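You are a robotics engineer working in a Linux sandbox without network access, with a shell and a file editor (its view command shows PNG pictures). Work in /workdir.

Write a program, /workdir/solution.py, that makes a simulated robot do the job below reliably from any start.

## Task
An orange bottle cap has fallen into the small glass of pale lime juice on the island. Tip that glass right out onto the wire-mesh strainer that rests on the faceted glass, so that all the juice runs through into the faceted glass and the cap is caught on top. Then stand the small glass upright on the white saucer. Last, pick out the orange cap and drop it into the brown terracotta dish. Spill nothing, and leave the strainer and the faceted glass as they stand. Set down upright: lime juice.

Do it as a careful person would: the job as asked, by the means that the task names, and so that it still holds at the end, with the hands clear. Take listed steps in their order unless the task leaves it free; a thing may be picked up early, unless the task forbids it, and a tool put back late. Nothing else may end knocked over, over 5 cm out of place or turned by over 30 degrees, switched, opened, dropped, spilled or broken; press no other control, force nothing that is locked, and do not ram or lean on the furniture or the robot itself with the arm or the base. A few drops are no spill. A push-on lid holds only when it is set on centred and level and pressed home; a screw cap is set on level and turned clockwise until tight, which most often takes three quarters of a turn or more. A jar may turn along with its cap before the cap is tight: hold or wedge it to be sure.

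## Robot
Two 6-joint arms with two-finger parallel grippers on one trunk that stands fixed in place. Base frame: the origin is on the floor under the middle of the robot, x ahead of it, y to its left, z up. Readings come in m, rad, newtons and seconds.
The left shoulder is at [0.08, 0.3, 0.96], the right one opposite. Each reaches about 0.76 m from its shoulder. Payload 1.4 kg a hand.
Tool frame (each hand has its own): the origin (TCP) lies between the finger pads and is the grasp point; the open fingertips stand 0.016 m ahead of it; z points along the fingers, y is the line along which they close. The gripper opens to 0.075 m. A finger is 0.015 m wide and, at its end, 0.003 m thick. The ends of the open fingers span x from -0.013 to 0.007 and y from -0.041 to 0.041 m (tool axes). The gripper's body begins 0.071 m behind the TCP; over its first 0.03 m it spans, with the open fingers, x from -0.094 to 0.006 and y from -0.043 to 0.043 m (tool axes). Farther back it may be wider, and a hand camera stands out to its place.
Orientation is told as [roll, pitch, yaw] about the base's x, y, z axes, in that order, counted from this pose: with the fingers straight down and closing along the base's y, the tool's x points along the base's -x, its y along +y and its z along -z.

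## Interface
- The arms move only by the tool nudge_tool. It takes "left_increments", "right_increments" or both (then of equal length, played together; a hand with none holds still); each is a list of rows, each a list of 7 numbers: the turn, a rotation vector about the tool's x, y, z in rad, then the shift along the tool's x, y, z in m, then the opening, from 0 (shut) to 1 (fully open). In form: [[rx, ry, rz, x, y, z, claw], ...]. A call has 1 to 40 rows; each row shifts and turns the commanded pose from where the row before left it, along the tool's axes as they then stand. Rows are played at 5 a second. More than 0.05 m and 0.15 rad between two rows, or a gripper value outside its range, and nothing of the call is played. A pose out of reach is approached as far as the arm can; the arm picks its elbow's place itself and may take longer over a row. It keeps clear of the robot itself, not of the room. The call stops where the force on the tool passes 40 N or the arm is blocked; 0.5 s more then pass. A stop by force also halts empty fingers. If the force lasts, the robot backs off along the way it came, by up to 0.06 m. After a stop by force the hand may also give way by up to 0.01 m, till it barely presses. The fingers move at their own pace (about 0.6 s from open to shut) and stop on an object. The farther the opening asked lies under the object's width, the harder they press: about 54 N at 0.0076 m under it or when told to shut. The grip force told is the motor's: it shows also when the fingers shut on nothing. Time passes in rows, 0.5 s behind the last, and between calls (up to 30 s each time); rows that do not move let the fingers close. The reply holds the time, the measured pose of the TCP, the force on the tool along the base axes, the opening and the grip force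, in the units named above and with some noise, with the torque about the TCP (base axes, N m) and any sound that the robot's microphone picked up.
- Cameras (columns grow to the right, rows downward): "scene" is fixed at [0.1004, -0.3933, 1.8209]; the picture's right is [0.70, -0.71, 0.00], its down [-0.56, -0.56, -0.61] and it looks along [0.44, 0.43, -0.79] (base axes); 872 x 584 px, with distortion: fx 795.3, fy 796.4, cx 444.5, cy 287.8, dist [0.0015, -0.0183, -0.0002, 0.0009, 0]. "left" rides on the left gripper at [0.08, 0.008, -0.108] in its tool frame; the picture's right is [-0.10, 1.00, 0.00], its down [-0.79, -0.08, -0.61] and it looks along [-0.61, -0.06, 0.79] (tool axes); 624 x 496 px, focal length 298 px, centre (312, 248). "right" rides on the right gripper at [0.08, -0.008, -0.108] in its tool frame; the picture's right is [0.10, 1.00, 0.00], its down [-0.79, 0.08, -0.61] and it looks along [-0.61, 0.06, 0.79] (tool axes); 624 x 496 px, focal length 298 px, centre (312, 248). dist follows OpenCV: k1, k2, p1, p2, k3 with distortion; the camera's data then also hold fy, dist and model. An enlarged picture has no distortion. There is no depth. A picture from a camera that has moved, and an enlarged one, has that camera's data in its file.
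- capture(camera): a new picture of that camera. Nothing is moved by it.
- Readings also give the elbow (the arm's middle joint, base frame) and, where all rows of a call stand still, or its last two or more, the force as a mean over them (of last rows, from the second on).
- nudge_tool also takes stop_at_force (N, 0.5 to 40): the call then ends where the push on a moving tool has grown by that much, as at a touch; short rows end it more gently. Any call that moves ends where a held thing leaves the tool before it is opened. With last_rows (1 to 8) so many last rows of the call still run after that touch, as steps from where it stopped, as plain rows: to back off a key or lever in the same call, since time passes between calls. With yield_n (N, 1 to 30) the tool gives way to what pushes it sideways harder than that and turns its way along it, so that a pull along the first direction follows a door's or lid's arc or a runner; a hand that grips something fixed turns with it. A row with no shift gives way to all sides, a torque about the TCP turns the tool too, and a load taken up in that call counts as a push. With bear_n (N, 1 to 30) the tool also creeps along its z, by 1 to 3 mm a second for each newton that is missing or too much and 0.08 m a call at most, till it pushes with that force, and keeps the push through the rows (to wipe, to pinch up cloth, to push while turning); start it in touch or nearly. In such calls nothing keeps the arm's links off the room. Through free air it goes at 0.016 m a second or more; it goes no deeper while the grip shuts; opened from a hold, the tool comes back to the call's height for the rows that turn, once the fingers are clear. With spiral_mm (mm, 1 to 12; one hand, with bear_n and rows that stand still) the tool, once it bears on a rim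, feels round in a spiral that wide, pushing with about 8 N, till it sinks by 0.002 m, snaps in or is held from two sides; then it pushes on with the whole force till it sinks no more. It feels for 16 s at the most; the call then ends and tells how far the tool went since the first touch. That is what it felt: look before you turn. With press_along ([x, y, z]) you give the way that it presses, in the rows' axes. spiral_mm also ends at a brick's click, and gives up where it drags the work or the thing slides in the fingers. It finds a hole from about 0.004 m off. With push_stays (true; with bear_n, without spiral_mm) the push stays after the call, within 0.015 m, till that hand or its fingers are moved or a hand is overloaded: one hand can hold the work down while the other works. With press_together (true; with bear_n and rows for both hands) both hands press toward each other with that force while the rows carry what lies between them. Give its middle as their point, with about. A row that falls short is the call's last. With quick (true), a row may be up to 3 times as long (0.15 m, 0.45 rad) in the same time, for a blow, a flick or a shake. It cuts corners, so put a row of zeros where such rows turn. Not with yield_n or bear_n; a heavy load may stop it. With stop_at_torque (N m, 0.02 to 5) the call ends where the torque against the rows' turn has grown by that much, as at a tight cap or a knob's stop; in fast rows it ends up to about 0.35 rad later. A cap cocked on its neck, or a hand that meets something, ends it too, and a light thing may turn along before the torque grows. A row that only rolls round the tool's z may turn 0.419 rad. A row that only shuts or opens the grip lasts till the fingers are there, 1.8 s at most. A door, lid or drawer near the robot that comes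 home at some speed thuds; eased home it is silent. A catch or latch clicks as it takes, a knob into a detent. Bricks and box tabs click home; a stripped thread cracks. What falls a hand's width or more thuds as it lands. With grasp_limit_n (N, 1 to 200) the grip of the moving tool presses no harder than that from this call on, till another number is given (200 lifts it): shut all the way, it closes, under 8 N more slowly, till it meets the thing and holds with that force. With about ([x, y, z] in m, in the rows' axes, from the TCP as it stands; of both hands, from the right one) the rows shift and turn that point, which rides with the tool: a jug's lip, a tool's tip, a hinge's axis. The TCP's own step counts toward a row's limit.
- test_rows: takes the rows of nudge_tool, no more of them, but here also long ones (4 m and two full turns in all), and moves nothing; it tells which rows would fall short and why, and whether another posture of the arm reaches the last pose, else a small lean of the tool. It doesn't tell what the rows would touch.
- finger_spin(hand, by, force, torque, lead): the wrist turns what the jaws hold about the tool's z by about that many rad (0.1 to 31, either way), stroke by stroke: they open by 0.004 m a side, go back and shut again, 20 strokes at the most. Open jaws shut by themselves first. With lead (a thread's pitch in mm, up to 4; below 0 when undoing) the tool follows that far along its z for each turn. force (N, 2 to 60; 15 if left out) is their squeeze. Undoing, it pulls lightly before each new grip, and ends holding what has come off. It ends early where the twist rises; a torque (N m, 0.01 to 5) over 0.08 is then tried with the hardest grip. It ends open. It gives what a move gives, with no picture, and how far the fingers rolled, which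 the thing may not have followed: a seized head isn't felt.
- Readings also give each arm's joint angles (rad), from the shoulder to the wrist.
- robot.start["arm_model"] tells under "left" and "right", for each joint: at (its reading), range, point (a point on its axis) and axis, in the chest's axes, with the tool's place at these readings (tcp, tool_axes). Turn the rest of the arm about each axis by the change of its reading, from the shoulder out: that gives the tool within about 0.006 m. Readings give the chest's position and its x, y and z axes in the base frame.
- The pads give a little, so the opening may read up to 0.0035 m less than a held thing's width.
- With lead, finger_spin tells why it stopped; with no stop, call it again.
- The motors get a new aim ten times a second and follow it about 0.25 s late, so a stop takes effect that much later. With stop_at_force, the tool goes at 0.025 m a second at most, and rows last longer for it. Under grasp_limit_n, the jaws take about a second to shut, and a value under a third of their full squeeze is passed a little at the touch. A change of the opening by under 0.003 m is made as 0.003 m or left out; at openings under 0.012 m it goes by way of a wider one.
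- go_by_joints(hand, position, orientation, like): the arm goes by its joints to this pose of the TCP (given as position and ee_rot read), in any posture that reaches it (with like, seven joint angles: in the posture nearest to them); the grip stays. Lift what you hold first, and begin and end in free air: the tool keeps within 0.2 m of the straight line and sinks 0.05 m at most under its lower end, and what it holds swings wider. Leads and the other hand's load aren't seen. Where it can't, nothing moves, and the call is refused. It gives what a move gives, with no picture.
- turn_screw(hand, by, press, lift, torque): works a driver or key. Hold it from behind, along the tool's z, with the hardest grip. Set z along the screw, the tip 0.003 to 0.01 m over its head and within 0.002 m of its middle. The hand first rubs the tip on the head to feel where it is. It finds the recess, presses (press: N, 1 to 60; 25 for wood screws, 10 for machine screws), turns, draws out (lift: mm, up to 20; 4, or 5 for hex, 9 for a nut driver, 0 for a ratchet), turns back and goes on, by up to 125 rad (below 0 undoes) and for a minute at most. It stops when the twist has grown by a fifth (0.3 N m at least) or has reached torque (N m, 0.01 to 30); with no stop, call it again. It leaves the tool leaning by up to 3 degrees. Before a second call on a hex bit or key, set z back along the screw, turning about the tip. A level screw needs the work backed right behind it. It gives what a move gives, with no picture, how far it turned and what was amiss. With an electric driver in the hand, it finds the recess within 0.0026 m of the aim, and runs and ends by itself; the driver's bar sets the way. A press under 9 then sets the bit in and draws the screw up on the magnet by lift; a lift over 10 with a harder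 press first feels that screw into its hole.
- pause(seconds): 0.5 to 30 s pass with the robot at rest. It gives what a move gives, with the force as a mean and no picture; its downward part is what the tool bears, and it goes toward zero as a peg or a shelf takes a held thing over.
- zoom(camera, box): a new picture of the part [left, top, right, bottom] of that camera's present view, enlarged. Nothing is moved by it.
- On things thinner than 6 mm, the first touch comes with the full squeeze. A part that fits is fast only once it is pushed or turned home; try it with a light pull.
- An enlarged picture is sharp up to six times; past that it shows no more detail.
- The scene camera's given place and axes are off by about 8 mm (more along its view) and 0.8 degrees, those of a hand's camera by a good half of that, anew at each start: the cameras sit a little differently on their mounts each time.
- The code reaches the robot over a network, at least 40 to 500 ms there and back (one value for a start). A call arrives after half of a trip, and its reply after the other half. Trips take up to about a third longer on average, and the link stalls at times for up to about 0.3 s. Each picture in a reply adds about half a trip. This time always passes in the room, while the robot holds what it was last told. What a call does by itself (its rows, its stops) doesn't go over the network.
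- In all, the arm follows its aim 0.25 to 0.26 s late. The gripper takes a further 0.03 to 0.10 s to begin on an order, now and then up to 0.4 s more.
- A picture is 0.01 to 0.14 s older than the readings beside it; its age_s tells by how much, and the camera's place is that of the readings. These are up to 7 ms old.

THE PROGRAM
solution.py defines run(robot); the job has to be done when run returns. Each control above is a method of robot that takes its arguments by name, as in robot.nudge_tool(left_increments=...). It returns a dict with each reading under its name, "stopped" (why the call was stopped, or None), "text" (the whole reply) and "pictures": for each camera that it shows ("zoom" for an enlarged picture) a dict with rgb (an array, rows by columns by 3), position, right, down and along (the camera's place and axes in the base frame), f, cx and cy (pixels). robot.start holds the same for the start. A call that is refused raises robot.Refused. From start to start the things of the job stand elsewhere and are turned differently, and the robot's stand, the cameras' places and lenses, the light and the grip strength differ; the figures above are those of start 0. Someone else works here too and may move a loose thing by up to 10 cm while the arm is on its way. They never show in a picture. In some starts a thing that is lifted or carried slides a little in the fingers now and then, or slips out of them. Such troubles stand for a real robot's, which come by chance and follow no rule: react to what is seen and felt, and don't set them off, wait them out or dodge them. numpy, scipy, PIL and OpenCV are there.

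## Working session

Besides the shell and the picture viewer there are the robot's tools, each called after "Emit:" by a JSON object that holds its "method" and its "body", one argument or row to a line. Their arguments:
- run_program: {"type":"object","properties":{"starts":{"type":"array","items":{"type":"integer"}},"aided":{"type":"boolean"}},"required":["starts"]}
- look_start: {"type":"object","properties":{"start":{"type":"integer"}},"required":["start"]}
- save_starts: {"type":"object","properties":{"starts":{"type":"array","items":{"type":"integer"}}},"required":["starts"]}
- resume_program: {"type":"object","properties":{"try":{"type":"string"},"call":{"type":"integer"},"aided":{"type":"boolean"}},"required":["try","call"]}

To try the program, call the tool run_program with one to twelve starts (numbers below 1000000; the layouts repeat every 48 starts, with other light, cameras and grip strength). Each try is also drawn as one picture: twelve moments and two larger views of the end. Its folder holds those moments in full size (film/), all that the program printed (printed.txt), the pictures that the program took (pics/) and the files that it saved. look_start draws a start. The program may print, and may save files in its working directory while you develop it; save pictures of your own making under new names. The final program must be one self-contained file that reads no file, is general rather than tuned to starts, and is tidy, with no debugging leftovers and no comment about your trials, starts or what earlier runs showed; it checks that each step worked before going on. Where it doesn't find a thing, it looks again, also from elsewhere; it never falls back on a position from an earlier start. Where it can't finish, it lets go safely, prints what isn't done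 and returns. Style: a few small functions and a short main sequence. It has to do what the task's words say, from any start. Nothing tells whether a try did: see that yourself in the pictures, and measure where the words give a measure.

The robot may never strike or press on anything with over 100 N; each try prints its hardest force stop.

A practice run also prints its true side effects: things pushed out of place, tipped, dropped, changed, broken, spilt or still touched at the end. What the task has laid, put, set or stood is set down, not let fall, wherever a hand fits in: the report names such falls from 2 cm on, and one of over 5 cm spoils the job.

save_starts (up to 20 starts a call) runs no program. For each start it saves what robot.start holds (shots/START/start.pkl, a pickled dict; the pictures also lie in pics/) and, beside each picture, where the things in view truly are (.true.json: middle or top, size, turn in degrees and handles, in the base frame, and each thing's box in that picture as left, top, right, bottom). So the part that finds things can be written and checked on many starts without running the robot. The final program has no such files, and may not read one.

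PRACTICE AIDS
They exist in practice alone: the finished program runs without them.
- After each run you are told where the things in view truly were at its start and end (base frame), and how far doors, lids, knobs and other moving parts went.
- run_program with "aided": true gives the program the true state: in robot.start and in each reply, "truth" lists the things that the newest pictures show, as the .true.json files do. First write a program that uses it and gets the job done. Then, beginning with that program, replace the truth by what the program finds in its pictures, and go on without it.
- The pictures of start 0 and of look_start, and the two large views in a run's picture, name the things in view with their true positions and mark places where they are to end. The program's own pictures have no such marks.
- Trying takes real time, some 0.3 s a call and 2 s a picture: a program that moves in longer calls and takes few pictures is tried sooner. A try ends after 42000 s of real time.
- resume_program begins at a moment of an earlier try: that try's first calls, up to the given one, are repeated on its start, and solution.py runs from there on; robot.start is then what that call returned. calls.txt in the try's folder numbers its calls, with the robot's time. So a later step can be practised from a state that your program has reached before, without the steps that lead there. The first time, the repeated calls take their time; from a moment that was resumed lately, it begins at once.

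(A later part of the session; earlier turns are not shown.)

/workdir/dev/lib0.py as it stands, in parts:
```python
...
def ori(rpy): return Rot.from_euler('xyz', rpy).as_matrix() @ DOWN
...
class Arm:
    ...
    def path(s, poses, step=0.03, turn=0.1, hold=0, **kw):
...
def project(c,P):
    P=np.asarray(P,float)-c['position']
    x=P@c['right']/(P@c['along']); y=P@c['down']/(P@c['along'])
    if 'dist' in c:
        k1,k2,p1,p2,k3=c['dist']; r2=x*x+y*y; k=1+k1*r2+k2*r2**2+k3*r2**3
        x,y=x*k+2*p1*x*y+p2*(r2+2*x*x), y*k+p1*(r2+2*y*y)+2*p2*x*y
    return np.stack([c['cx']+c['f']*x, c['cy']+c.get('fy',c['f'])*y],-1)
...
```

```bash
cd /workdir; ls runs/004_start7 runs/004_start7/pics | head -40; head -c 6000 runs/004_start7/printed.txt; cat runs/004_start7/calls.txt | cut -c1-200 | head
```

```text
runs/004_start7:
calls.txt
film
film.png
log.pkl
pics
printed.txt
solution.py

runs/004_start7/pics:
000_left.json
000_left.png
000_right.json
000_right.png
000_scene.json
000_scene.png
007_zoom.json
007_zoom.png
008_zoom.json
008_zoom.png
009_zoom.json
009_zoom.png
012_zoom.json
012_zoom.png
013_right.json
013_right.png
015_zoom.json
015_zoom.png
016_right.json
016_right.png
019_zoom.json
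019_zoom.png
020_right.json
020_right.png
023_zoom.json
023_zoom.png
024_right.json
024_right.png
026_zoom.json
026_zoom.png
[{'name': 'lime juice glass', 'centre': [0.556, -0.275, 0.957], 'size': [0.059, 0.058, 0.072], 'yaw': -88.0, 'tilt': 0, 'foot_top_z': [0.921, 0.993]}, {'name': 'faceted glass', 'centre': [0.571, -0.023, 0.966], 'size': [0.084, 0.082, 0.09], 'yaw': -132.0, 'tilt': 0, 'foot_top_z': [0.921, 1.011]}, {'name': 'salt saucer', 'top': [0.683, -0.237, 0.927], 'size': [0.07, 0.07], 'yaw': 99.0}, {'name': 'terracotta dish', 'centre': [0.618, 0.17, 0.941], 'size': [0.094, 0.092, 0.039], 'yaw': -73.0, 'tilt': 0, 'foot_top_z': [0.921, 0.96]}, {'name': 'saucer', 'centre': [0.683, -0.237, 0.931], 'size': [0.15, 0.148, 0.02], 'yaw': 99.0, 'tilt': 0, 'foot_top_z': [0.921, 0.941]}, {'name': 'tea strainer', 'centre': [0.618, -0.034, 1.012], 'size': [0.184, 0.065, 0.047], 'yaw': 168.0, 'tilt': 14, 'foot_top_z': [0.967, 1.057], 'handles': [[0.658, -0.043, 1.013]]}, {'name': 'right middle island unit door', 'centre': [0.523, -0.22, 0.513], 'handles': [[0.487, -0.113, 0.752]], 'moves': 'turns', 'axis': [0.0, 0.0, 1.0], 'pivot': [0.518, -0.363, 0.513], 'now': 0.0, 'shut_open': [0.0, 108.0]}]
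right t 1.0 cmd [ 0.3681 -0.3029  0.8846] err [ 1.4  0.6 -2.3] [-0.    0.46  0.11] q [-0.003  0.372  0.     1.777  0.997  1.576 -0.005] f [ 8.6 -0.8  0.9] w 0.0751
t: 1.0
left_position: [0.3022, 0.3033, 0.8919]
left_ee_rot: [0.008, 0.014, 0.0]
left_force: [0.4, -0.2, -0.2]
left_moment: [0.05, 0.0, 0.03]
left_width: 0.0751
left_grip_force: 0.1
left_joint angles: [-0.007, 0.129, 0.0, 2.049, 0.977, 1.58, -0.005]
left_elbow: [0.114, 0.3, 1.2219]
right_position: [0.3695, -0.3023, 0.8823]
right_ee_rot: [-0.005, 0.003, 0.002]
right_force: [8.6, -0.8, 0.9]
right_moment: [0.01, 0.04, 0.04]
right_width: 0.0751
right_grip_force: 0.1
right_joint angles: [-0.003, 0.372, 0.0, 1.777, 0.997, 1.576, -0.005]
right_elbow: [0.1758, -0.3, 1.206]
right joints allow a turn about the tool's z of: [2.094, -2.094]
chest position: [-0.0001, -0.0, 0.9602]
chest axes: [[1.0, 0.0, 0.0], [0.0, 1.0, 0.0], [0.0, 0.0, 1.0]]
dict_keys(['stopped', 'text', 't', 'left_position', 'left_ee_rot', 'left_force', 'left_moment', 'left_width', 'left_grip_force', 'left_joint angles', 'left_elbow', 'right_position', 'right_ee_rot', 'right_force', 'right_moment', 'right_width', 'right_grip_force', 'right_joint angles', 'right_elbow', "right joints allow a turn about the tool's z of", 'chest position', 'chest axes', 'truth', 'pictures']) dict_keys([])
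right t 2.8 cmd [ 0.3681 -0.3029  1.1346] err [   6.2   -0.8 -113.4] [-0.   -1.6  -0.11] q [-0.007  0.321  0.     1.279  1.506  1.576 -0.005] f [-6.9  0.8 -5.1] w 0.0751
right t 4.2 cmd [ 0.3681 -0.3029  1.1346] err [   6.3   -0.7 -113.3] [-0.   -1.6  -0.11] q [-0.007  0.321  0.     1.281  1.506  1.576 -0.005] f [-5.3 -0.3 -3. ] w 0.0751
right t 5.6 cmd [ 0.3681 -0.3029  1.1346] err [   6.3   -0.7 -113.3] [-0.   -1.6  -0.11] q [-0.007  0.321  0.     1.281  1.506  1.576 -0.005] f [-5.1  0.4 -2.6] w 0.0751
right t 7.0 cmd [ 0.3681 -0.3029  1.1356] err [   6.2   -0.5 -114.3] [-0.   -1.6  -0.11] q [-0.007  0.321  0.     1.279  1.506  1.576 -0.005] f [-3.   0.2 -2.1] w 0.0751
{'position': array([0.4564, 0.6321, 1.7612]), 'right': array([-0.9992, -0.0389,  0.    ]), 'down': array([-0.0276,  0.7084, -0.7053]), 'along': array([ 0.0274, -0.7047, -0.7089]), 'f': 2995.0, 'cx': 698.0, 'cy': 20.9, 'age_s': 0.075, 'rgb': (583, 872, 3)}
{'position': array([0.4564, 0.6321, 1.7612]), 'right': array([-0.9992, -0.0389,  0.    ]), 'down': array([-0.0276,  0.7084, -0.7053]), 'along': array([ 0.0274, -0.7047, -0.7089]), 'f': 5064.4, 'cx': 709.4, 'cy': 621.8, 'age_s': 0.092, 'rgb': (583, 872, 3)}
{'position': array([0.4564, 0.6321, 1.7612]), 'right': array([-0.9992, -0.0389,  0.    ]), 'down': array([-0.0276,  0.7084, -0.7053]), 'along': array([ 0.0274, -0.7047, -0.7089]), 'f': 3522.6, 'cx': 999.3, 'cy': 398.7, 'age_s': 0.108, 'rgb': (583, 872, 3)}
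4.81 times; it has an f, cx and cy of its own
right t 11.9 cmd [ 0.5 -0.1  1.2] err [  -0.8   -2.2 -107.4] [ 0.69 -0.48 -0.24] q [ 0.688  0.099  0.     2.105 -0.644  2.262 -0.639] f [ 0.1 -0.9  2.5] w 0.0751
right t 16.4 cmd [ 0.5 -0.1  1.2] err [   0.6    1.3 -117. ] [-0.7   0.22 -0.18] q [ 0.548  0.005  0.     2.269 -0.698  2.122  0.915] f [1.6 1.4 0.3] w 0.0751
right t 23.7 cmd [ 0.5 -0.1  1.2] err [  -0.3    1.3 -108.9] [ 0.82 -0.53  0.03] q [ 0.723  0.246  0.     2.178 -0.866  2.292 -2.002] f [0.4 2.  1.6] w 0.0751
right t 30.5 cmd [ 0.5 -0.1  1.2] err [   0.9    1.4 -118.8] [-1.03  0.47 -0.36] q [ 0.571  0.012  0.     2.229 -0.66   2.147  0.634] f [ 1.8  1.4 -0.1] w 0.0751
right t 35.0 cmd [ 0.5 -0.1  1.2] err [  -1.2   -1.3 -113.4] [ 0.18 -0.05 -0.03] q [ 0.709  0.141  0.     2.114 -0.688  2.281 -0.923] f [-2.  -2.7 -0.2] w 0.0751
right t 38.5 cmd [ 0.5 -0.1  1.2] err [  -1.9    0.4 -112.5] [-0.37 -0.51 -0.13] q [0.569 0.159 0.    1.539 0.466 2.065 0.302] f [-3.8 -2.6 -1.8] w 0.0751
right t 41.0 cmd [ 0.5 -0.1  1.2] err [   9.4    2.9 -111. ] [ 0.67 -5.81  0.26] q [0.478 0.759 0.    0.363 1.445 1.833 0.398] f [-4.2 -1.9 -3.4] w 0.0751
right t 42.1 cmd [ 0.5 -0.1  1.2] err [  12.4    5.7 -106.5] [  2.07 -36.69  -0.45] q [0.475 0.773 0.    0.325 1.445 1.819 0.405] f [-2.4 -1.3 -2.6] w 0.0751
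1 1.0 s nudge_tool
2 2.8 s nudge_tool
3 4.2 s nudge_tool
4 5.6 s nudge_tool
5 7.0 s nudge_tool
6 7.1 s zoom
7 7.3 s zoom
8 7.4 s zoom
9 11.9 s nudge_tool
10 12.0 s zoom
```

View /workdir/runs/004_start7/film.png

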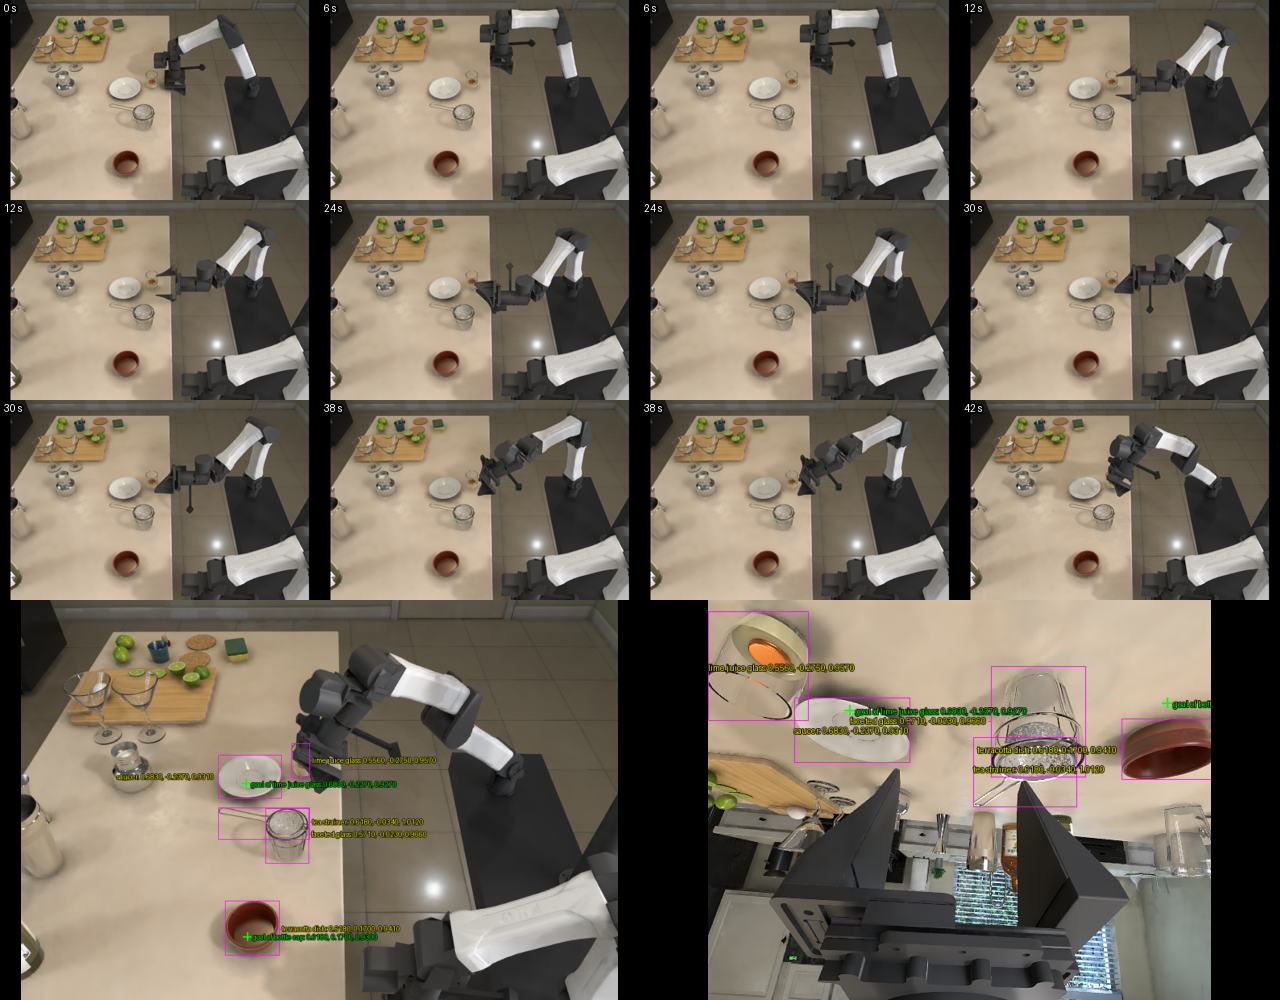

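```bash
cd /workdir; cat > dev/mont.py <<'E'
import sys
from PIL import Image, ImageDraw
def mont(files,out,cols=2,w=872,h=584):
    rows=(len(files)+cols-1)//cols
    W=Image.new('RGB',(w*cols,h*rows))
    for i,f in enumerate(files):
        im=Image.open(f).convert('RGB') if isinstance(f,str) else Image.fromarray(f)
        k=min(w/im.width,h/im.height); im=im.resize((int(im.width*k),int(im.height*k)),Image.LANCZOS)
        if isinstance(f,str): ImageDraw.Draw(im).text((5,5),f[-30:],fill='red')
        W.paste(im,((i%cols)*w,(i//cols)*h))
    W.save(out,quality=92)
if __name__=='__main__':
    mont(sys.argv[5:],sys.argv[1],*map(int,sys.argv[2:5]))
E
cd runs/004_start7/pics; python3 /workdir/dev/mont.py /workdir/dev/a.jpg 2 872 584 007_zoom.png 008_zoom.png 012_zoom.png 015_zoom.png 019_zoom.png 023_zoom.png
```

```text
(no output)
```

View /workdir/dev/a.jpg

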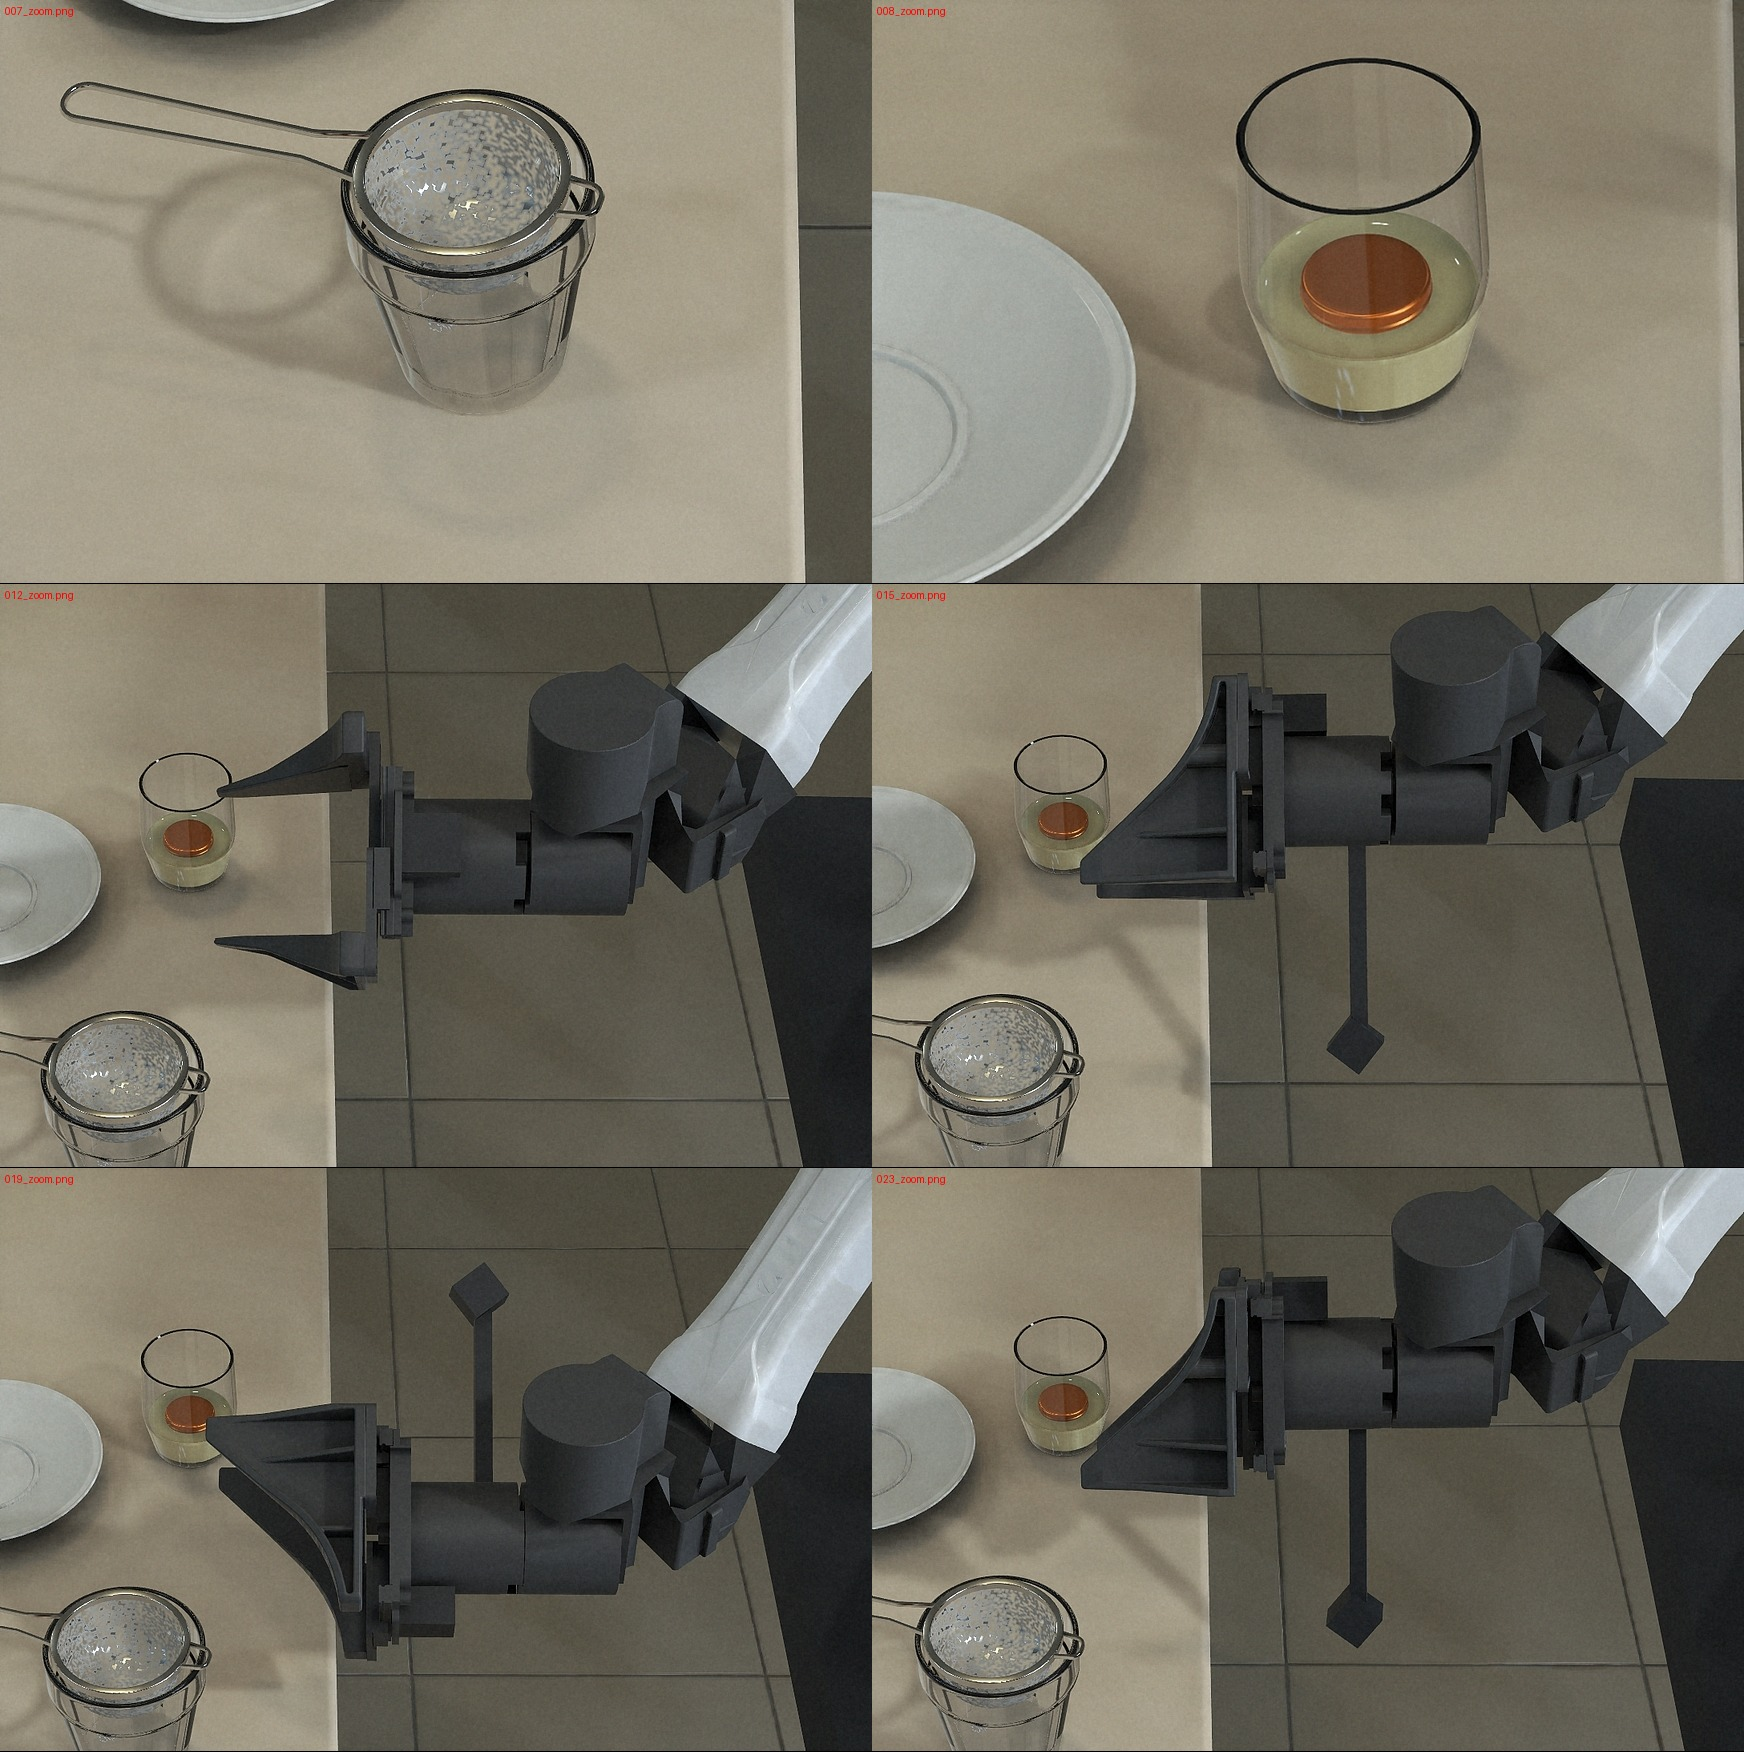

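```bash
cd /workdir; cat > dev/rect.py <<'E'
import sys; sys.path.insert(0,'dev')
from lib0 import *
from mont import mont
L=pickle.load(open('runs/004_start7/log.pkl','rb'))
Z=[r for t,r in L if t=='zoom']; P=[r for t,r in L if t=='pose']
def rect(i,ax,off):
    c=Z[i]['pictures']['zoom']; p=np.array(P[i]['right_position']); R=ori(P[i]['right_ee_rot'])
    s=0.0003
    zz,aa=np.meshgrid(np.arange(0.04,-0.28,-s),np.arange(-0.13,0.13,s))
    T=np.zeros(zz.shape+(3,)); T[...,2]=zz; T[...,ax]=aa; T[...,1-ax]=off
    uv=project(c,T@R.T+p).astype(np.float32)
    im=cv2.remap(c['rgb'],uv[...,0],uv[...,1],cv2.INTER_CUBIC)
    im=(255*(im/255.)**0.6).astype(np.uint8)
    for z in np.arange(0.04,-0.28,-0.02):
        u=int(round((0.04-z)/s)); cv2.line(im,(u,0),(u,2000),(0,255,255),1); cv2.putText(im,'%d'%round(z*1000),(u+2,12),0,0.45,(255,0,0))
    for a in np.arange(-0.12,0.13,0.02):
        v=int(round((a+0.13)/s)); cv2.line(im,(0,v),(2000,v),(0,255,255),1); cv2.putText(im,'%d'%round(a*1000),(2,v-2),0,0.45,(255,0,0))
    print((c['position']-p)@R)
    return im
mont([rect(3,0,0.0),rect(0,1,-0.044)],'dev/a.jpg',1,1067,867)
E
python3 dev/rect.py
```

```text
[-0.121   0.9903 -0.0547]
[-0.9738  0.1954 -0.0403]
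```

View /workdir/dev/a.jpg

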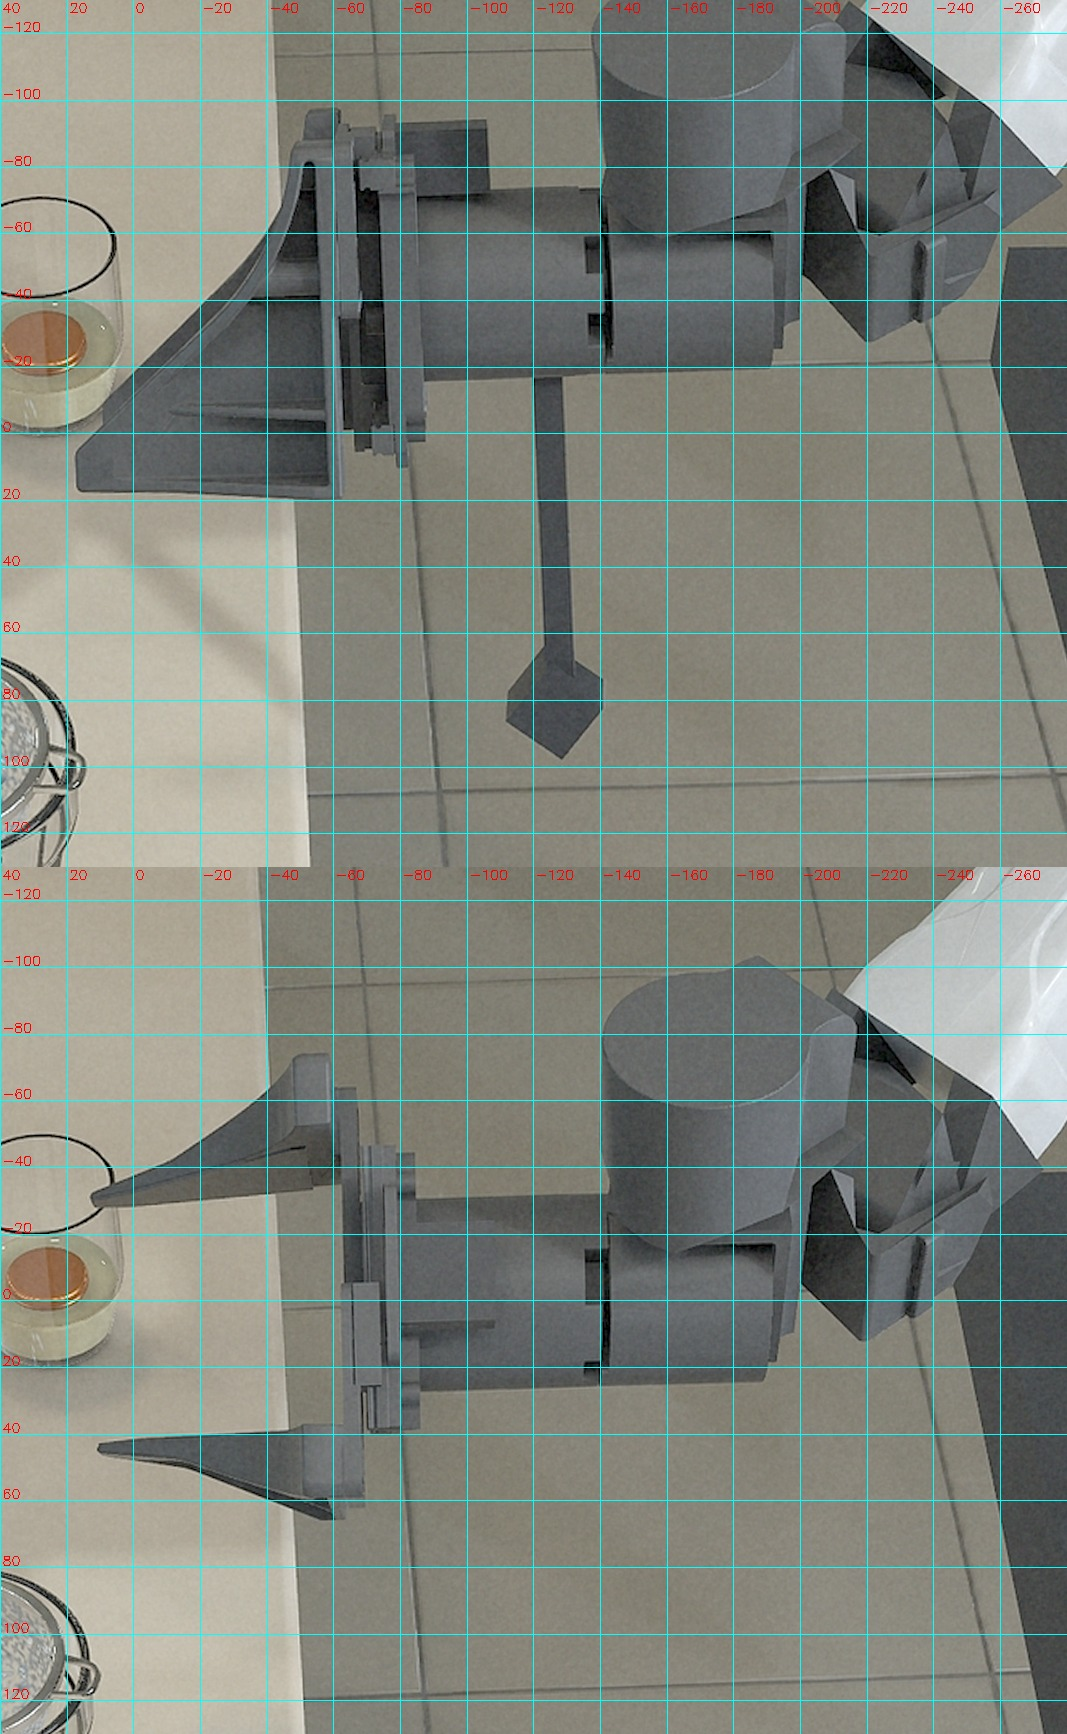

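```bash
cd /workdir; cat > dev/kin.py <<'E'
import numpy as np, json
from scipy.spatial.transform import Rotation as Rot
UP, FORE, BEND, LINK, HAND, OFF = 0.264, 0.2522, 0.2402, 0.0738, 0.1667, 0.044
def rz(a): return Rot.from_rotvec(np.multiply.outer(a,[0,0,1.])).as_matrix()
def ry(a): return Rot.from_rotvec(np.multiply.outer(a,[0,1.,0])).as_matrix()
def ik(side,p,R):
    "batched. returns q(6), slack (m of stretch left), w5, w4, elbow, x0"
    base=np.array([0.06,0.3 if side=='left' else -0.3,0.96])
    z=R[...,2]; w5=p-HAND*z-OFF*R[...,0]
    d=w5-base; q1=np.arctan2(d[...,1],d[...,0])
    r=np.stack([np.cos(q1),np.sin(q1),0*q1],-1); t=np.stack([-np.sin(q1),np.cos(q1),0*q1],-1); Z=np.array([0,0,1.])
    q5=np.arcsin(np.clip(-(z*t).sum(-1),-1,1))
    a=np.arctan2((z*r).sum(-1),z[...,2]); a=np.where(a<-1,a+2*np.pi,a)
    link=np.sin(a)[...,None]*r+np.cos(a)[...,None]*Z
    x0=np.cos(a)[...,None]*r-np.sin(a)[...,None]*Z
    q6=np.arctan2(-(x0*R[...,1]).sum(-1),(x0*R[...,0]).sum(-1))
    w4=w5-LINK*link; sh=base+0.02*r
    u=((w4-sh)*r).sum(-1); v=(w4-sh)[...,2]; D=np.hypot(u,v)
    e=np.arccos(np.clip((D*D-UP*UP-FORE*FORE)/(2*UP*FORE),-1,1))
    q2=np.arctan2(u,v)-np.arctan2(FORE*np.sin(e),UP+FORE*np.cos(e))
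    q3=e+BEND; q4=a-q2-q3
    el=sh+UP*(np.sin(q2)[...,None]*r+np.cos(q2)[...,None]*Z)
    return np.stack([q1,q2,q3,q4,q5,q6],-1),UP+FORE-D,w5,w4,el,x0
def layout(s):
    T={}
    for cam in ['scene','left','right']:
        for th in json.load(open(f'/workdir/shots/{s}/pics/000_{cam}.true.json'))['things']: T.setdefault(th['name'],th)
    return T
if __name__=='__main__':
    import pickle,sys
    from lib0 import *
    for t,r in pickle.load(open('/workdir/runs/004_start7/log.pkl','rb')):
        if t in('pose','start'):
            for side in ['right']+(['left'] if t=='start' else []):
                q=ik(side,np.array(r[side+'_position']),ori(r[side+'_ee_rot']))[0]
                print(q-np.array(r[side+'_joint angles'])[[0,1,3,4,5,6]]+[0,0,0,0,np.pi/2,0])
E
cd dev; python3 kin.py
cat > feas.py <<'E'
from kin import *
import sys
def seg(a,b,n): return np.linspace(a,b,n)
def hand_pts(w):
    P=[]
    prof=[(0.014,-0.006,0.003),(0.0,-0.018,0.006),(-0.012,-0.03,0.009),(-0.024,-0.042,0.013),(-0.035,-0.053,0.018),(-0.046,-0.073,0.023),(-0.05,-0.094,0.025),(-0.068,-0.094,0.026)]
    for z,x,t in prof:
        for xx in np.linspace(x,0.006,max(2,int((0.006-x)/0.012)+1)):
            for sg in(-1,1):
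                P.append([xx,sg*(w/2+t),z,0]); P.append([xx,sg*w/2,z,0])
    for xx in np.linspace(-0.094,0.006,6):
        for y in np.linspace(-0.043,0.043,5): P.append([xx,y,-0.085,0])
    for z in np.linspace(-0.1,-0.18,5): P.append([-0.044,0,z,0.031])
    P.append([-0.094,0,-0.107,0])
    for x in np.linspace(0,0.07,6): P.append([x,0,-0.12,0.007])
    P.append([0.087,-0.008,-0.118,0.016])
    return np.array(P)
def glass_pts():
    a=np.linspace(0,2*np.pi,16,endpoint=False)
    return np.concatenate([np.c_[r*np.cos(a),r*np.sin(a),0*a+h,0*a] for r,h in[(0.028,0.072),(0.03,0.03)]])
def cyl(P,c,r,top):
    dr=np.hypot(P[...,0]-c[0],P[...,1]-c[1])-r; dz=P[...,2]-top
    return np.where((dr>0)&(dz>0),np.hypot(dr,dz),np.maximum(dr,dz))
def clear(P,rad,F,D,z0,hd):
    d=np.minimum(cyl(P,F,0.044,z0+0.094),cyl(P,D,0.047,z0+0.04)-0.01)
    d=np.minimum(d,P[...,2]-z0-0.015)
    u=np.array([np.cos(hd),np.sin(hd),0]); Q=P-[F[0],F[1],z0+0.09]
    s=np.clip(Q@u,0,0.135)
    d=np.minimum(d,np.linalg.norm(Q-s[...,None]*u,axis=-1)-0.01)
    return (d-rad).min(-1)
def best(s,thg,T,hg):
    L=layout(s); F=L['faceted glass']['centre']; z0=L['faceted glass']['foot_top_z'][0]; D=L['terracotta dish']['centre']
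    hd=np.radians(L['tea strainer']['yaw']+180) if 'tea strainer' in L else 0.5
    al,ps=[x.ravel() for x in np.meshgrid(np.radians(np.arange(-180,180,6)),np.radians(np.arange(-120,121,6)))]
    G=rz(al)@ry(np.radians(T))@rz(-ps)
    Rg=ry(np.radians(90+thg)); R=G@Rg
    lip=np.c_[0.027*np.cos(ps),0.027*np.sin(ps),0*ps+0.072]
    H=hand_pts(0.058); 
    for h in np.arange(0.012,0.12,0.006):
        Lw=np.array([F[0],F[1],z0+0.093+h])-0.012*np.c_[np.cos(al),np.sin(al),0*al]
        p=Lw+np.einsum('nij,nj->ni',G,np.array([-0.003,0,hg])-lip)
        q,sl,w5,w4,el,x0=ik('right',p,R)
        ok=(sl>0.008)&(abs(q[:,3])<1.42)&(abs(q[:,4])<1.35)&(abs(q[:,5])<2.02)
        i=np.where(ok)[0]
        if not len(i): continue
        P=np.einsum('nij,kj->nki',R[i],H[:,:3])+p[i,None]
        A=np.stack([w5-0.04*x0,w5-0.075*x0,w4,(w4+w5)/2,0.8*w4+0.2*el,0.6*w4+0.4*el],1)[i]
        c=np.minimum(clear(P,H[:,3],F,D,z0,hd),clear(A,0.042,F,D,z0,hd))
        if c.max()>0.01:
            k=i[c.argmax()]; return 'h%3d al%4d ps%4d q5%5.1f q6%5.1f'%(h*1000,np.degrees(al[k]),np.degrees(ps[k]),q[k,4],q[k,5])
    return '-'*35
if __name__=='__main__':
  for s in range(48):
    F=layout(s)['faceted glass']['centre']
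    print('%2d %.2f %.2f'%(s,np.hypot(F[0]-0.06,F[1]+0.3),np.hypot(F[0]-0.06,F[1]-0.3)),' | '.join(best(s,*a) for a in[(0,115,0.035),(0,130,0.035),(30,115,0.045),(30,130,0.045)]))
E
python3 feas.py
```

```text
[-0.0004  0.0005 -0.0003  0.0024 -0.0002 -0.0004]
[ 0.0111  0.0001 -0.002   0.0024 -0.0173  0.0111]
[ 0.0016  0.0008  0.0003 -0.0012  0.0026 -0.0017]
[-0.0004  0.001   0.0011 -0.0029 -0.0005  0.0001]
[ 0.0007  0.0013 -0.0001 -0.0009  0.0021  0.001 ]
[ 0.001   0.0002 -0.0003 -0.0004  0.0022 -0.001 ]
[ 0.0009  0.0006 -0.0003  0.0022  0.0003  0.0004]
[ 0.0005  0.0002 -0.0003  0.0001 -0.0008 -0.0003]
[-0.0001 -0.0006  0.0012 -0.0007 -0.001   0.0008]
[ 0.0002  0.0056 -0.0132  0.0084 -0.0001  0.0015]
 0 0.48 0.59 h 12 al -90 ps -12 q5 -0.3 q6  2.0 | h 12 al 144 ps   0 q5  0.7 q6 -1.9 | h 12 al -90 ps   0 q5 -0.9 q6  1.8 | h 12 al -84 ps   0 q5 -1.2 q6  1.6
 1 0.60 0.64 h 12 al -78 ps -36 q5 -0.2 q6  2.0 | h 12 al 126 ps  29 q5  0.6 q6 -2.0 | h 12 al -84 ps -24 q5 -0.8 q6  2.0 | h 30 al 119 ps  29 q5  1.2 q6 -2.0
 2 0.66 0.67 h 12 al 126 ps  48 q5  0.2 q6 -2.0 | h 12 al 108 ps  54 q5  0.6 q6 -2.0 | h 48 al 119 ps  54 q5  0.8 q6 -2.0 | h 84 al-156 ps -72 q5  1.2 q6  2.0
 3 0.46 0.61 h 12 al -96 ps -12 q5 -0.3 q6  2.0 | h 12 al-102 ps   0 q5 -0.7 q6  2.0 | h 12 al -96 ps   0 q5 -0.9 q6  1.9 | h 12 al -96 ps   0 q5 -1.2 q6  1.9
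 4 0.49 0.46 h 12 al -72 ps -12 q5 -0.3 q6  2.0 | h 12 al -78 ps  -6 q5 -0.6 q6  2.0 | h 12 al -72 ps   0 q5 -0.9 q6  1.8 | h 12 al 156 ps   0 q5  1.2 q6 -1.9
 5 0.52 0.47 h 12 al 144 ps  18 q5  0.4 q6 -1.8 | h 12 al 156 ps   6 q5  0.6 q6 -1.9 | h 12 al 156 ps   0 q5  0.9 q6 -1.9 | h 12 al 156 ps   0 q5  1.2 q6 -1.9
 6 0.51 0.58 h 12 al -84 ps -18 q5 -0.3 q6  2.0 | h 12 al -90 ps  -6 q5 -0.6 q6  2.0 | h 12 al 144 ps   0 q5  0.9 q6 -1.9 | h 12 al 144 ps   0 q5  1.2 q6 -2.0
 7 0.58 0.60 h 12 al -78 ps -29 q5 -0.3 q6  2.0 | h 12 al -78 ps -24 q5 -0.6 q6  2.0 | h 12 al 138 ps  18 q5  0.9 q6 -2.0 | h 18 al 132 ps  18 q5  1.2 q6 -2.0
 8 0.60 0.65 h 12 al 126 ps  36 q5  0.3 q6 -1.9 | h 12 al -72 ps -36 q5 -0.6 q6  2.0 | h 12 al -84 ps -24 q5 -0.8 q6  2.0 | h 36 al 114 ps  36 q5  1.2 q6 -2.0
 9 0.52 0.69 h 12 al 126 ps  18 q5  0.3 q6 -2.0 | h 12 al 132 ps   6 q5  0.6 q6 -2.0 | h 12 al-102 ps   0 q5 -0.9 q6  1.9 | h 12 al -96 ps   0 q5 -1.2 q6  1.7
10 0.54 0.58 h 12 al -84 ps -18 q5 -0.3 q6  2.0 | h 12 al -84 ps -12 q5 -0.6 q6  2.0 | h 12 al -90 ps   0 q5 -0.9 q6  2.0 | h 12 al 144 ps   0 q5  1.2 q6 -1.9
11 0.55 0.60 h 12 al -84 ps -24 q5 -0.3 q6  2.0 | h 12 al -78 ps -24 q5 -0.6 q6  2.0 | h 12 al 144 ps   6 q5  0.9 q6 -2.0 | h 12 al 138 ps   6 q5  1.2 q6 -2.0
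12 0.63 0.40 h 12 al 156 ps  42 q5  0.2 q6 -2.0 | h 12 al -42 ps -42 q5 -0.6 q6  2.0 | h 24 al 156 ps  36 q5  0.8 q6 -2.0 | h 84 al-132 ps -72 q5  1.3 q6  1.9
13 0.52 0.49 h 12 al -72 ps -18 q5 -0.3 q6  2.0 | h 12 al -72 ps -12 q5 -0.6 q6  1.9 | h 12 al -78 ps   0 q5 -0.9 q6  1.9 | h 12 al -72 ps   0 q5 -1.2 q6  1.7
14 0.50 0.50 h 12 al -78 ps -12 q5 -0.3 q6  2.0 | h 12 al 156 ps   0 q5  0.7 q6 -1.9 | h 12 al 156 ps   0 q5  0.9 q6 -2.0 | h 12 al 150 ps   0 q5  1.2 q6 -1.8
15 0.58 0.54 h 12 al -72 ps -29 q5 -0.2 q6  2.0 | h 12 al 138 ps  24 q5  0.6 q6 -1.9 | h 12 al 150 ps  12 q5  0.9 q6 -2.0 | h 18 al 138 ps  18 q5  1.2 q6 -2.0
16 0.41 0.55 h 12 al -96 ps   0 q5 -0.4 q6  2.0 | h 12 al -96 ps   0 q5 -0.7 q6  1.9 | h 12 al 138 ps   0 q5  1.0 q6 -1.6 | h 12 al -84 ps   0 q5 -1.2 q6  1.5
17 0.50 0.61 h 12 al -90 ps -12 q5 -0.3 q6  2.0 | h 12 al 138 ps   6 q5  0.7 q6 -1.9 | h 12 al 138 ps   0 q5  0.9 q6 -1.8 | h 12 al 138 ps   0 q5  1.2 q6 -1.8
18 0.49 0.55 h 12 al -84 ps -12 q5 -0.3 q6  2.0 | h 12 al 144 ps   6 q5  0.7 q6 -1.9 | h 12 al 144 ps   0 q5  0.9 q6 -1.8 | h 12 al 144 ps   0 q5  1.2 q6 -1.8
19 0.61 0.52 h 12 al 144 ps  36 q5  0.2 q6 -2.0 | h 12 al -48 ps -42 q5 -0.7 q6  1.9 | h 18 al -66 ps -29 q5 -0.8 q6  2.0 | h 84 al-138 ps  72 q5 -1.2 q6 -2.0
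20 0.54 0.70 h 12 al 114 ps  24 q5  0.4 q6 -1.8 | h 12 al 119 ps  18 q5  0.6 q6 -1.9 | h 12 al-102 ps   0 q5 -0.9 q6  1.9 | h 12 al -96 ps  -6 q5 -1.2 q6  1.9
21 0.48 0.50 h 12 al 144 ps  12 q5  0.4 q6 -1.8 | h 12 al -90 ps   6 q5 -0.7 q6  2.0 | h 12 al -84 ps   0 q5 -0.9 q6  2.0 | h 12 al -72 ps   0 q5 -1.2 q6  1.5
22 0.56 0.57 h 12 al -72 ps -29 q5 -0.3 q6  1.9 | h 12 al -78 ps -18 q5 -0.6 q6  2.0 | h 12 al -78 ps -18 q5 -0.9 q6  1.9 | h 12 al -78 ps  -6 q5 -1.2 q6  1.9
23 0.57 0.36 h 12 al -42 ps -29 q5 -0.4 q6  1.8 | h 12 al -48 ps -24 q5 -0.6 q6  1.9 | h 12 al 168 ps  12 q5  0.9 q6 -2.0 | h 18 al -48 ps -18 q5 -1.2 q6  2.0
24 0.70 0.66 h 12 al 119 ps  59 q5  0.3 q6 -1.9 | h 84 al 150 ps 108 q5 -0.9 q6 -2.0 | h 72 al-138 ps -78 q5  1.0 q6  2.0 | h 90 al-138 ps -78 q5  1.0 q6  2.0
25 0.53 0.59 h 12 al -84 ps -18 q5 -0.3 q6  2.0 | h 12 al -84 ps -12 q5 -0.6 q6  2.0 | h 12 al -90 ps   0 q5 -0.9 q6  2.0 | h 12 al -84 ps   0 q5 -1.2 q6  1.8
26 0.74 0.61 h 30 al 126 ps  78 q5  0.1 q6 -2.0 | ----------------------------------- | h 72 al 162 ps  84 q5 -0.1 q6 -2.0 | -----------------------------------
27 0.54 0.42 h 12 al 150 ps  24 q5  0.3 q6 -1.9 | h 12 al 156 ps  18 q5  0.6 q6 -2.0 | h 12 al -72 ps   0 q5 -0.9 q6  2.0 | h 12 al -66 ps   0 q5 -1.2 q6  1.9
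28 0.68 0.66 h 12 al -72 ps -54 q5 -0.1 q6  2.0 | h 78 al-102 ps-102 q5  1.0 q6  2.0 | h 72 al-138 ps -78 q5  0.9 q6  2.0 | h 90 al-144 ps -78 q5  1.1 q6  1.9
29 0.63 0.54 h 12 al -66 ps -42 q5 -0.2 q6  2.0 | h 12 al -54 ps -42 q5 -0.6 q6  2.0 | h 24 al -66 ps -36 q5 -0.8 q6  2.0 | h 84 al-150 ps -72 q5  1.3 q6  1.8
30 0.50 0.44 h 12 al -59 ps -18 q5 -0.4 q6  1.8 | h 12 al 162 ps   6 q5  0.6 q6 -2.0 | h 12 al -72 ps   0 q5 -0.9 q6  1.9 | h 12 al 156 ps   0 q5  1.2 q6 -1.7
31 0.51 0.56 h 12 al 144 ps  18 q5  0.3 q6 -2.0 | h 12 al -84 ps  -6 q5 -0.7 q6  1.9 | h 12 al -90 ps   0 q5 -0.9 q6  2.0 | h 12 al -84 ps   0 q5 -1.2 q6  1.9
32 0.52 0.55 h 12 al 144 ps  18 q5  0.3 q6 -2.0 | h 12 al -84 ps  -6 q5 -0.6 q6  1.9 | h 12 al -84 ps   0 q5 -0.9 q6  1.9 | h 12 al 144 ps   0 q5  1.2 q6 -1.8
33 0.59 0.74 h 12 al -84 ps -36 q5 -0.3 q6  1.9 | h 12 al 114 ps  29 q5  0.6 q6 -2.0 | h 18 al 119 ps  24 q5  0.9 q6 -1.9 | h 30 al 108 ps  29 q5  1.2 q6 -2.0
34 0.51 0.54 h 12 al -78 ps -18 q5 -0.3 q6  2.0 | h 12 al -84 ps  -6 q5 -0.6 q6  2.0 | h 12 al 150 ps   0 q5  0.9 q6 -1.9 | h 12 al -84 ps   0 q5 -1.2 q6  2.0
35 0.50 0.61 h 12 al 132 ps  18 q5  0.3 q6 -1.9 | h 12 al 138 ps   6 q5  0.7 q6 -1.9 | h 12 al 138 ps   0 q5  0.9 q6 -1.8 | h 12 al 138 ps   0 q5  1.2 q6 -1.9
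36 0.43 0.58 h 12 al -96 ps  -6 q5 -0.4 q6  2.0 | h 12 al-102 ps   6 q5 -0.7 q6  1.9 | h 12 al -96 ps   0 q5 -0.9 q6  1.9 | h 12 al -96 ps   0 q5 -1.2 q6  2.0
37 0.60 0.58 h 12 al -72 ps -36 q5 -0.2 q6  2.0 | h 12 al 126 ps  36 q5  0.6 q6 -1.9 | h 18 al -72 ps -29 q5 -0.9 q6  2.0 | h 84 al-156 ps -72 q5  1.3 q6  1.8
38 0.66 0.56 h 12 al -66 ps -48 q5 -0.1 q6  2.0 | h 12 al 126 ps  48 q5  0.6 q6 -2.0 | h 48 al -59 ps -54 q5 -0.8 q6  2.0 | h 84 al-150 ps -72 q5  1.3 q6  1.9
39 0.64 0.65 h 12 al -78 ps -42 q5 -0.2 q6  2.0 | h 12 al -66 ps -42 q5 -0.6 q6  2.0 | h 30 al 126 ps  42 q5  0.8 q6 -2.0 | h 84 al-162 ps -72 q5  1.3 q6  1.8
40 0.64 0.56 h 12 al -66 ps -48 q5 -0.2 q6  2.0 | h 12 al -48 ps -48 q5 -0.7 q6  1.9 | h 30 al 138 ps  42 q5  0.8 q6 -2.0 | h 84 al-150 ps -72 q5  1.3 q6  1.9
41 0.62 0.66 h 12 al 119 ps  42 q5  0.3 q6 -1.9 | h 12 al 114 ps  42 q5  0.6 q6 -1.9 | h 24 al -78 ps -36 q5 -0.8 q6  2.0 | h 84 al-162 ps -72 q5  1.3 q6  1.9
42 0.61 0.51 h 12 al -54 ps -42 q5 -0.3 q6  1.9 | h 12 al 138 ps  36 q5  0.6 q6 -2.0 | h 18 al -66 ps -29 q5 -0.8 q6  2.0 | h 84 al-144 ps -72 q5  1.3 q6  1.9
43 0.69 0.68 h 12 al -59 ps -59 q5 -0.3 q6  1.9 | h 84 al 150 ps 108 q5 -0.9 q6 -2.0 | h 72 al-138 ps -78 q5  0.9 q6  2.0 | h 90 al-138 ps -84 q5  0.9 q6  1.9
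44 0.55 0.70 h 12 al -90 ps -24 q5 -0.3 q6  1.9 | h 12 al -96 ps -18 q5 -0.6 q6  2.0 | h 12 al-102 ps  -6 q5 -0.9 q6  2.0 | h 12 al -96 ps  -6 q5 -1.2 q6  2.0
45 0.50 0.54 h 12 al -78 ps -12 q5 -0.4 q6  1.9 | h 12 al -90 ps   0 q5 -0.7 q6  2.0 | h 12 al -84 ps   0 q5 -0.9 q6  1.9 | h 12 al -84 ps   0 q5 -1.2 q6  2.0
46 0.58 0.61 h 12 al -78 ps -29 q5 -0.3 q6  2.0 | h 12 al -78 ps -24 q5 -0.6 q6  2.0 | h 12 al -84 ps -18 q5 -0.8 q6  2.0 | h 24 al 126 ps  24 q5  1.2 q6 -2.0
47 0.50 0.63 h 12 al -90 ps -12 q5 -0.4 q6  1.9 | h 12 al 132 ps   6 q5  0.7 q6 -1.8 | h 12 al 138 ps   0 q5  0.9 q6 -1.9 | h 12 al 132 ps   0 q5  1.2 q6 -1.7
```

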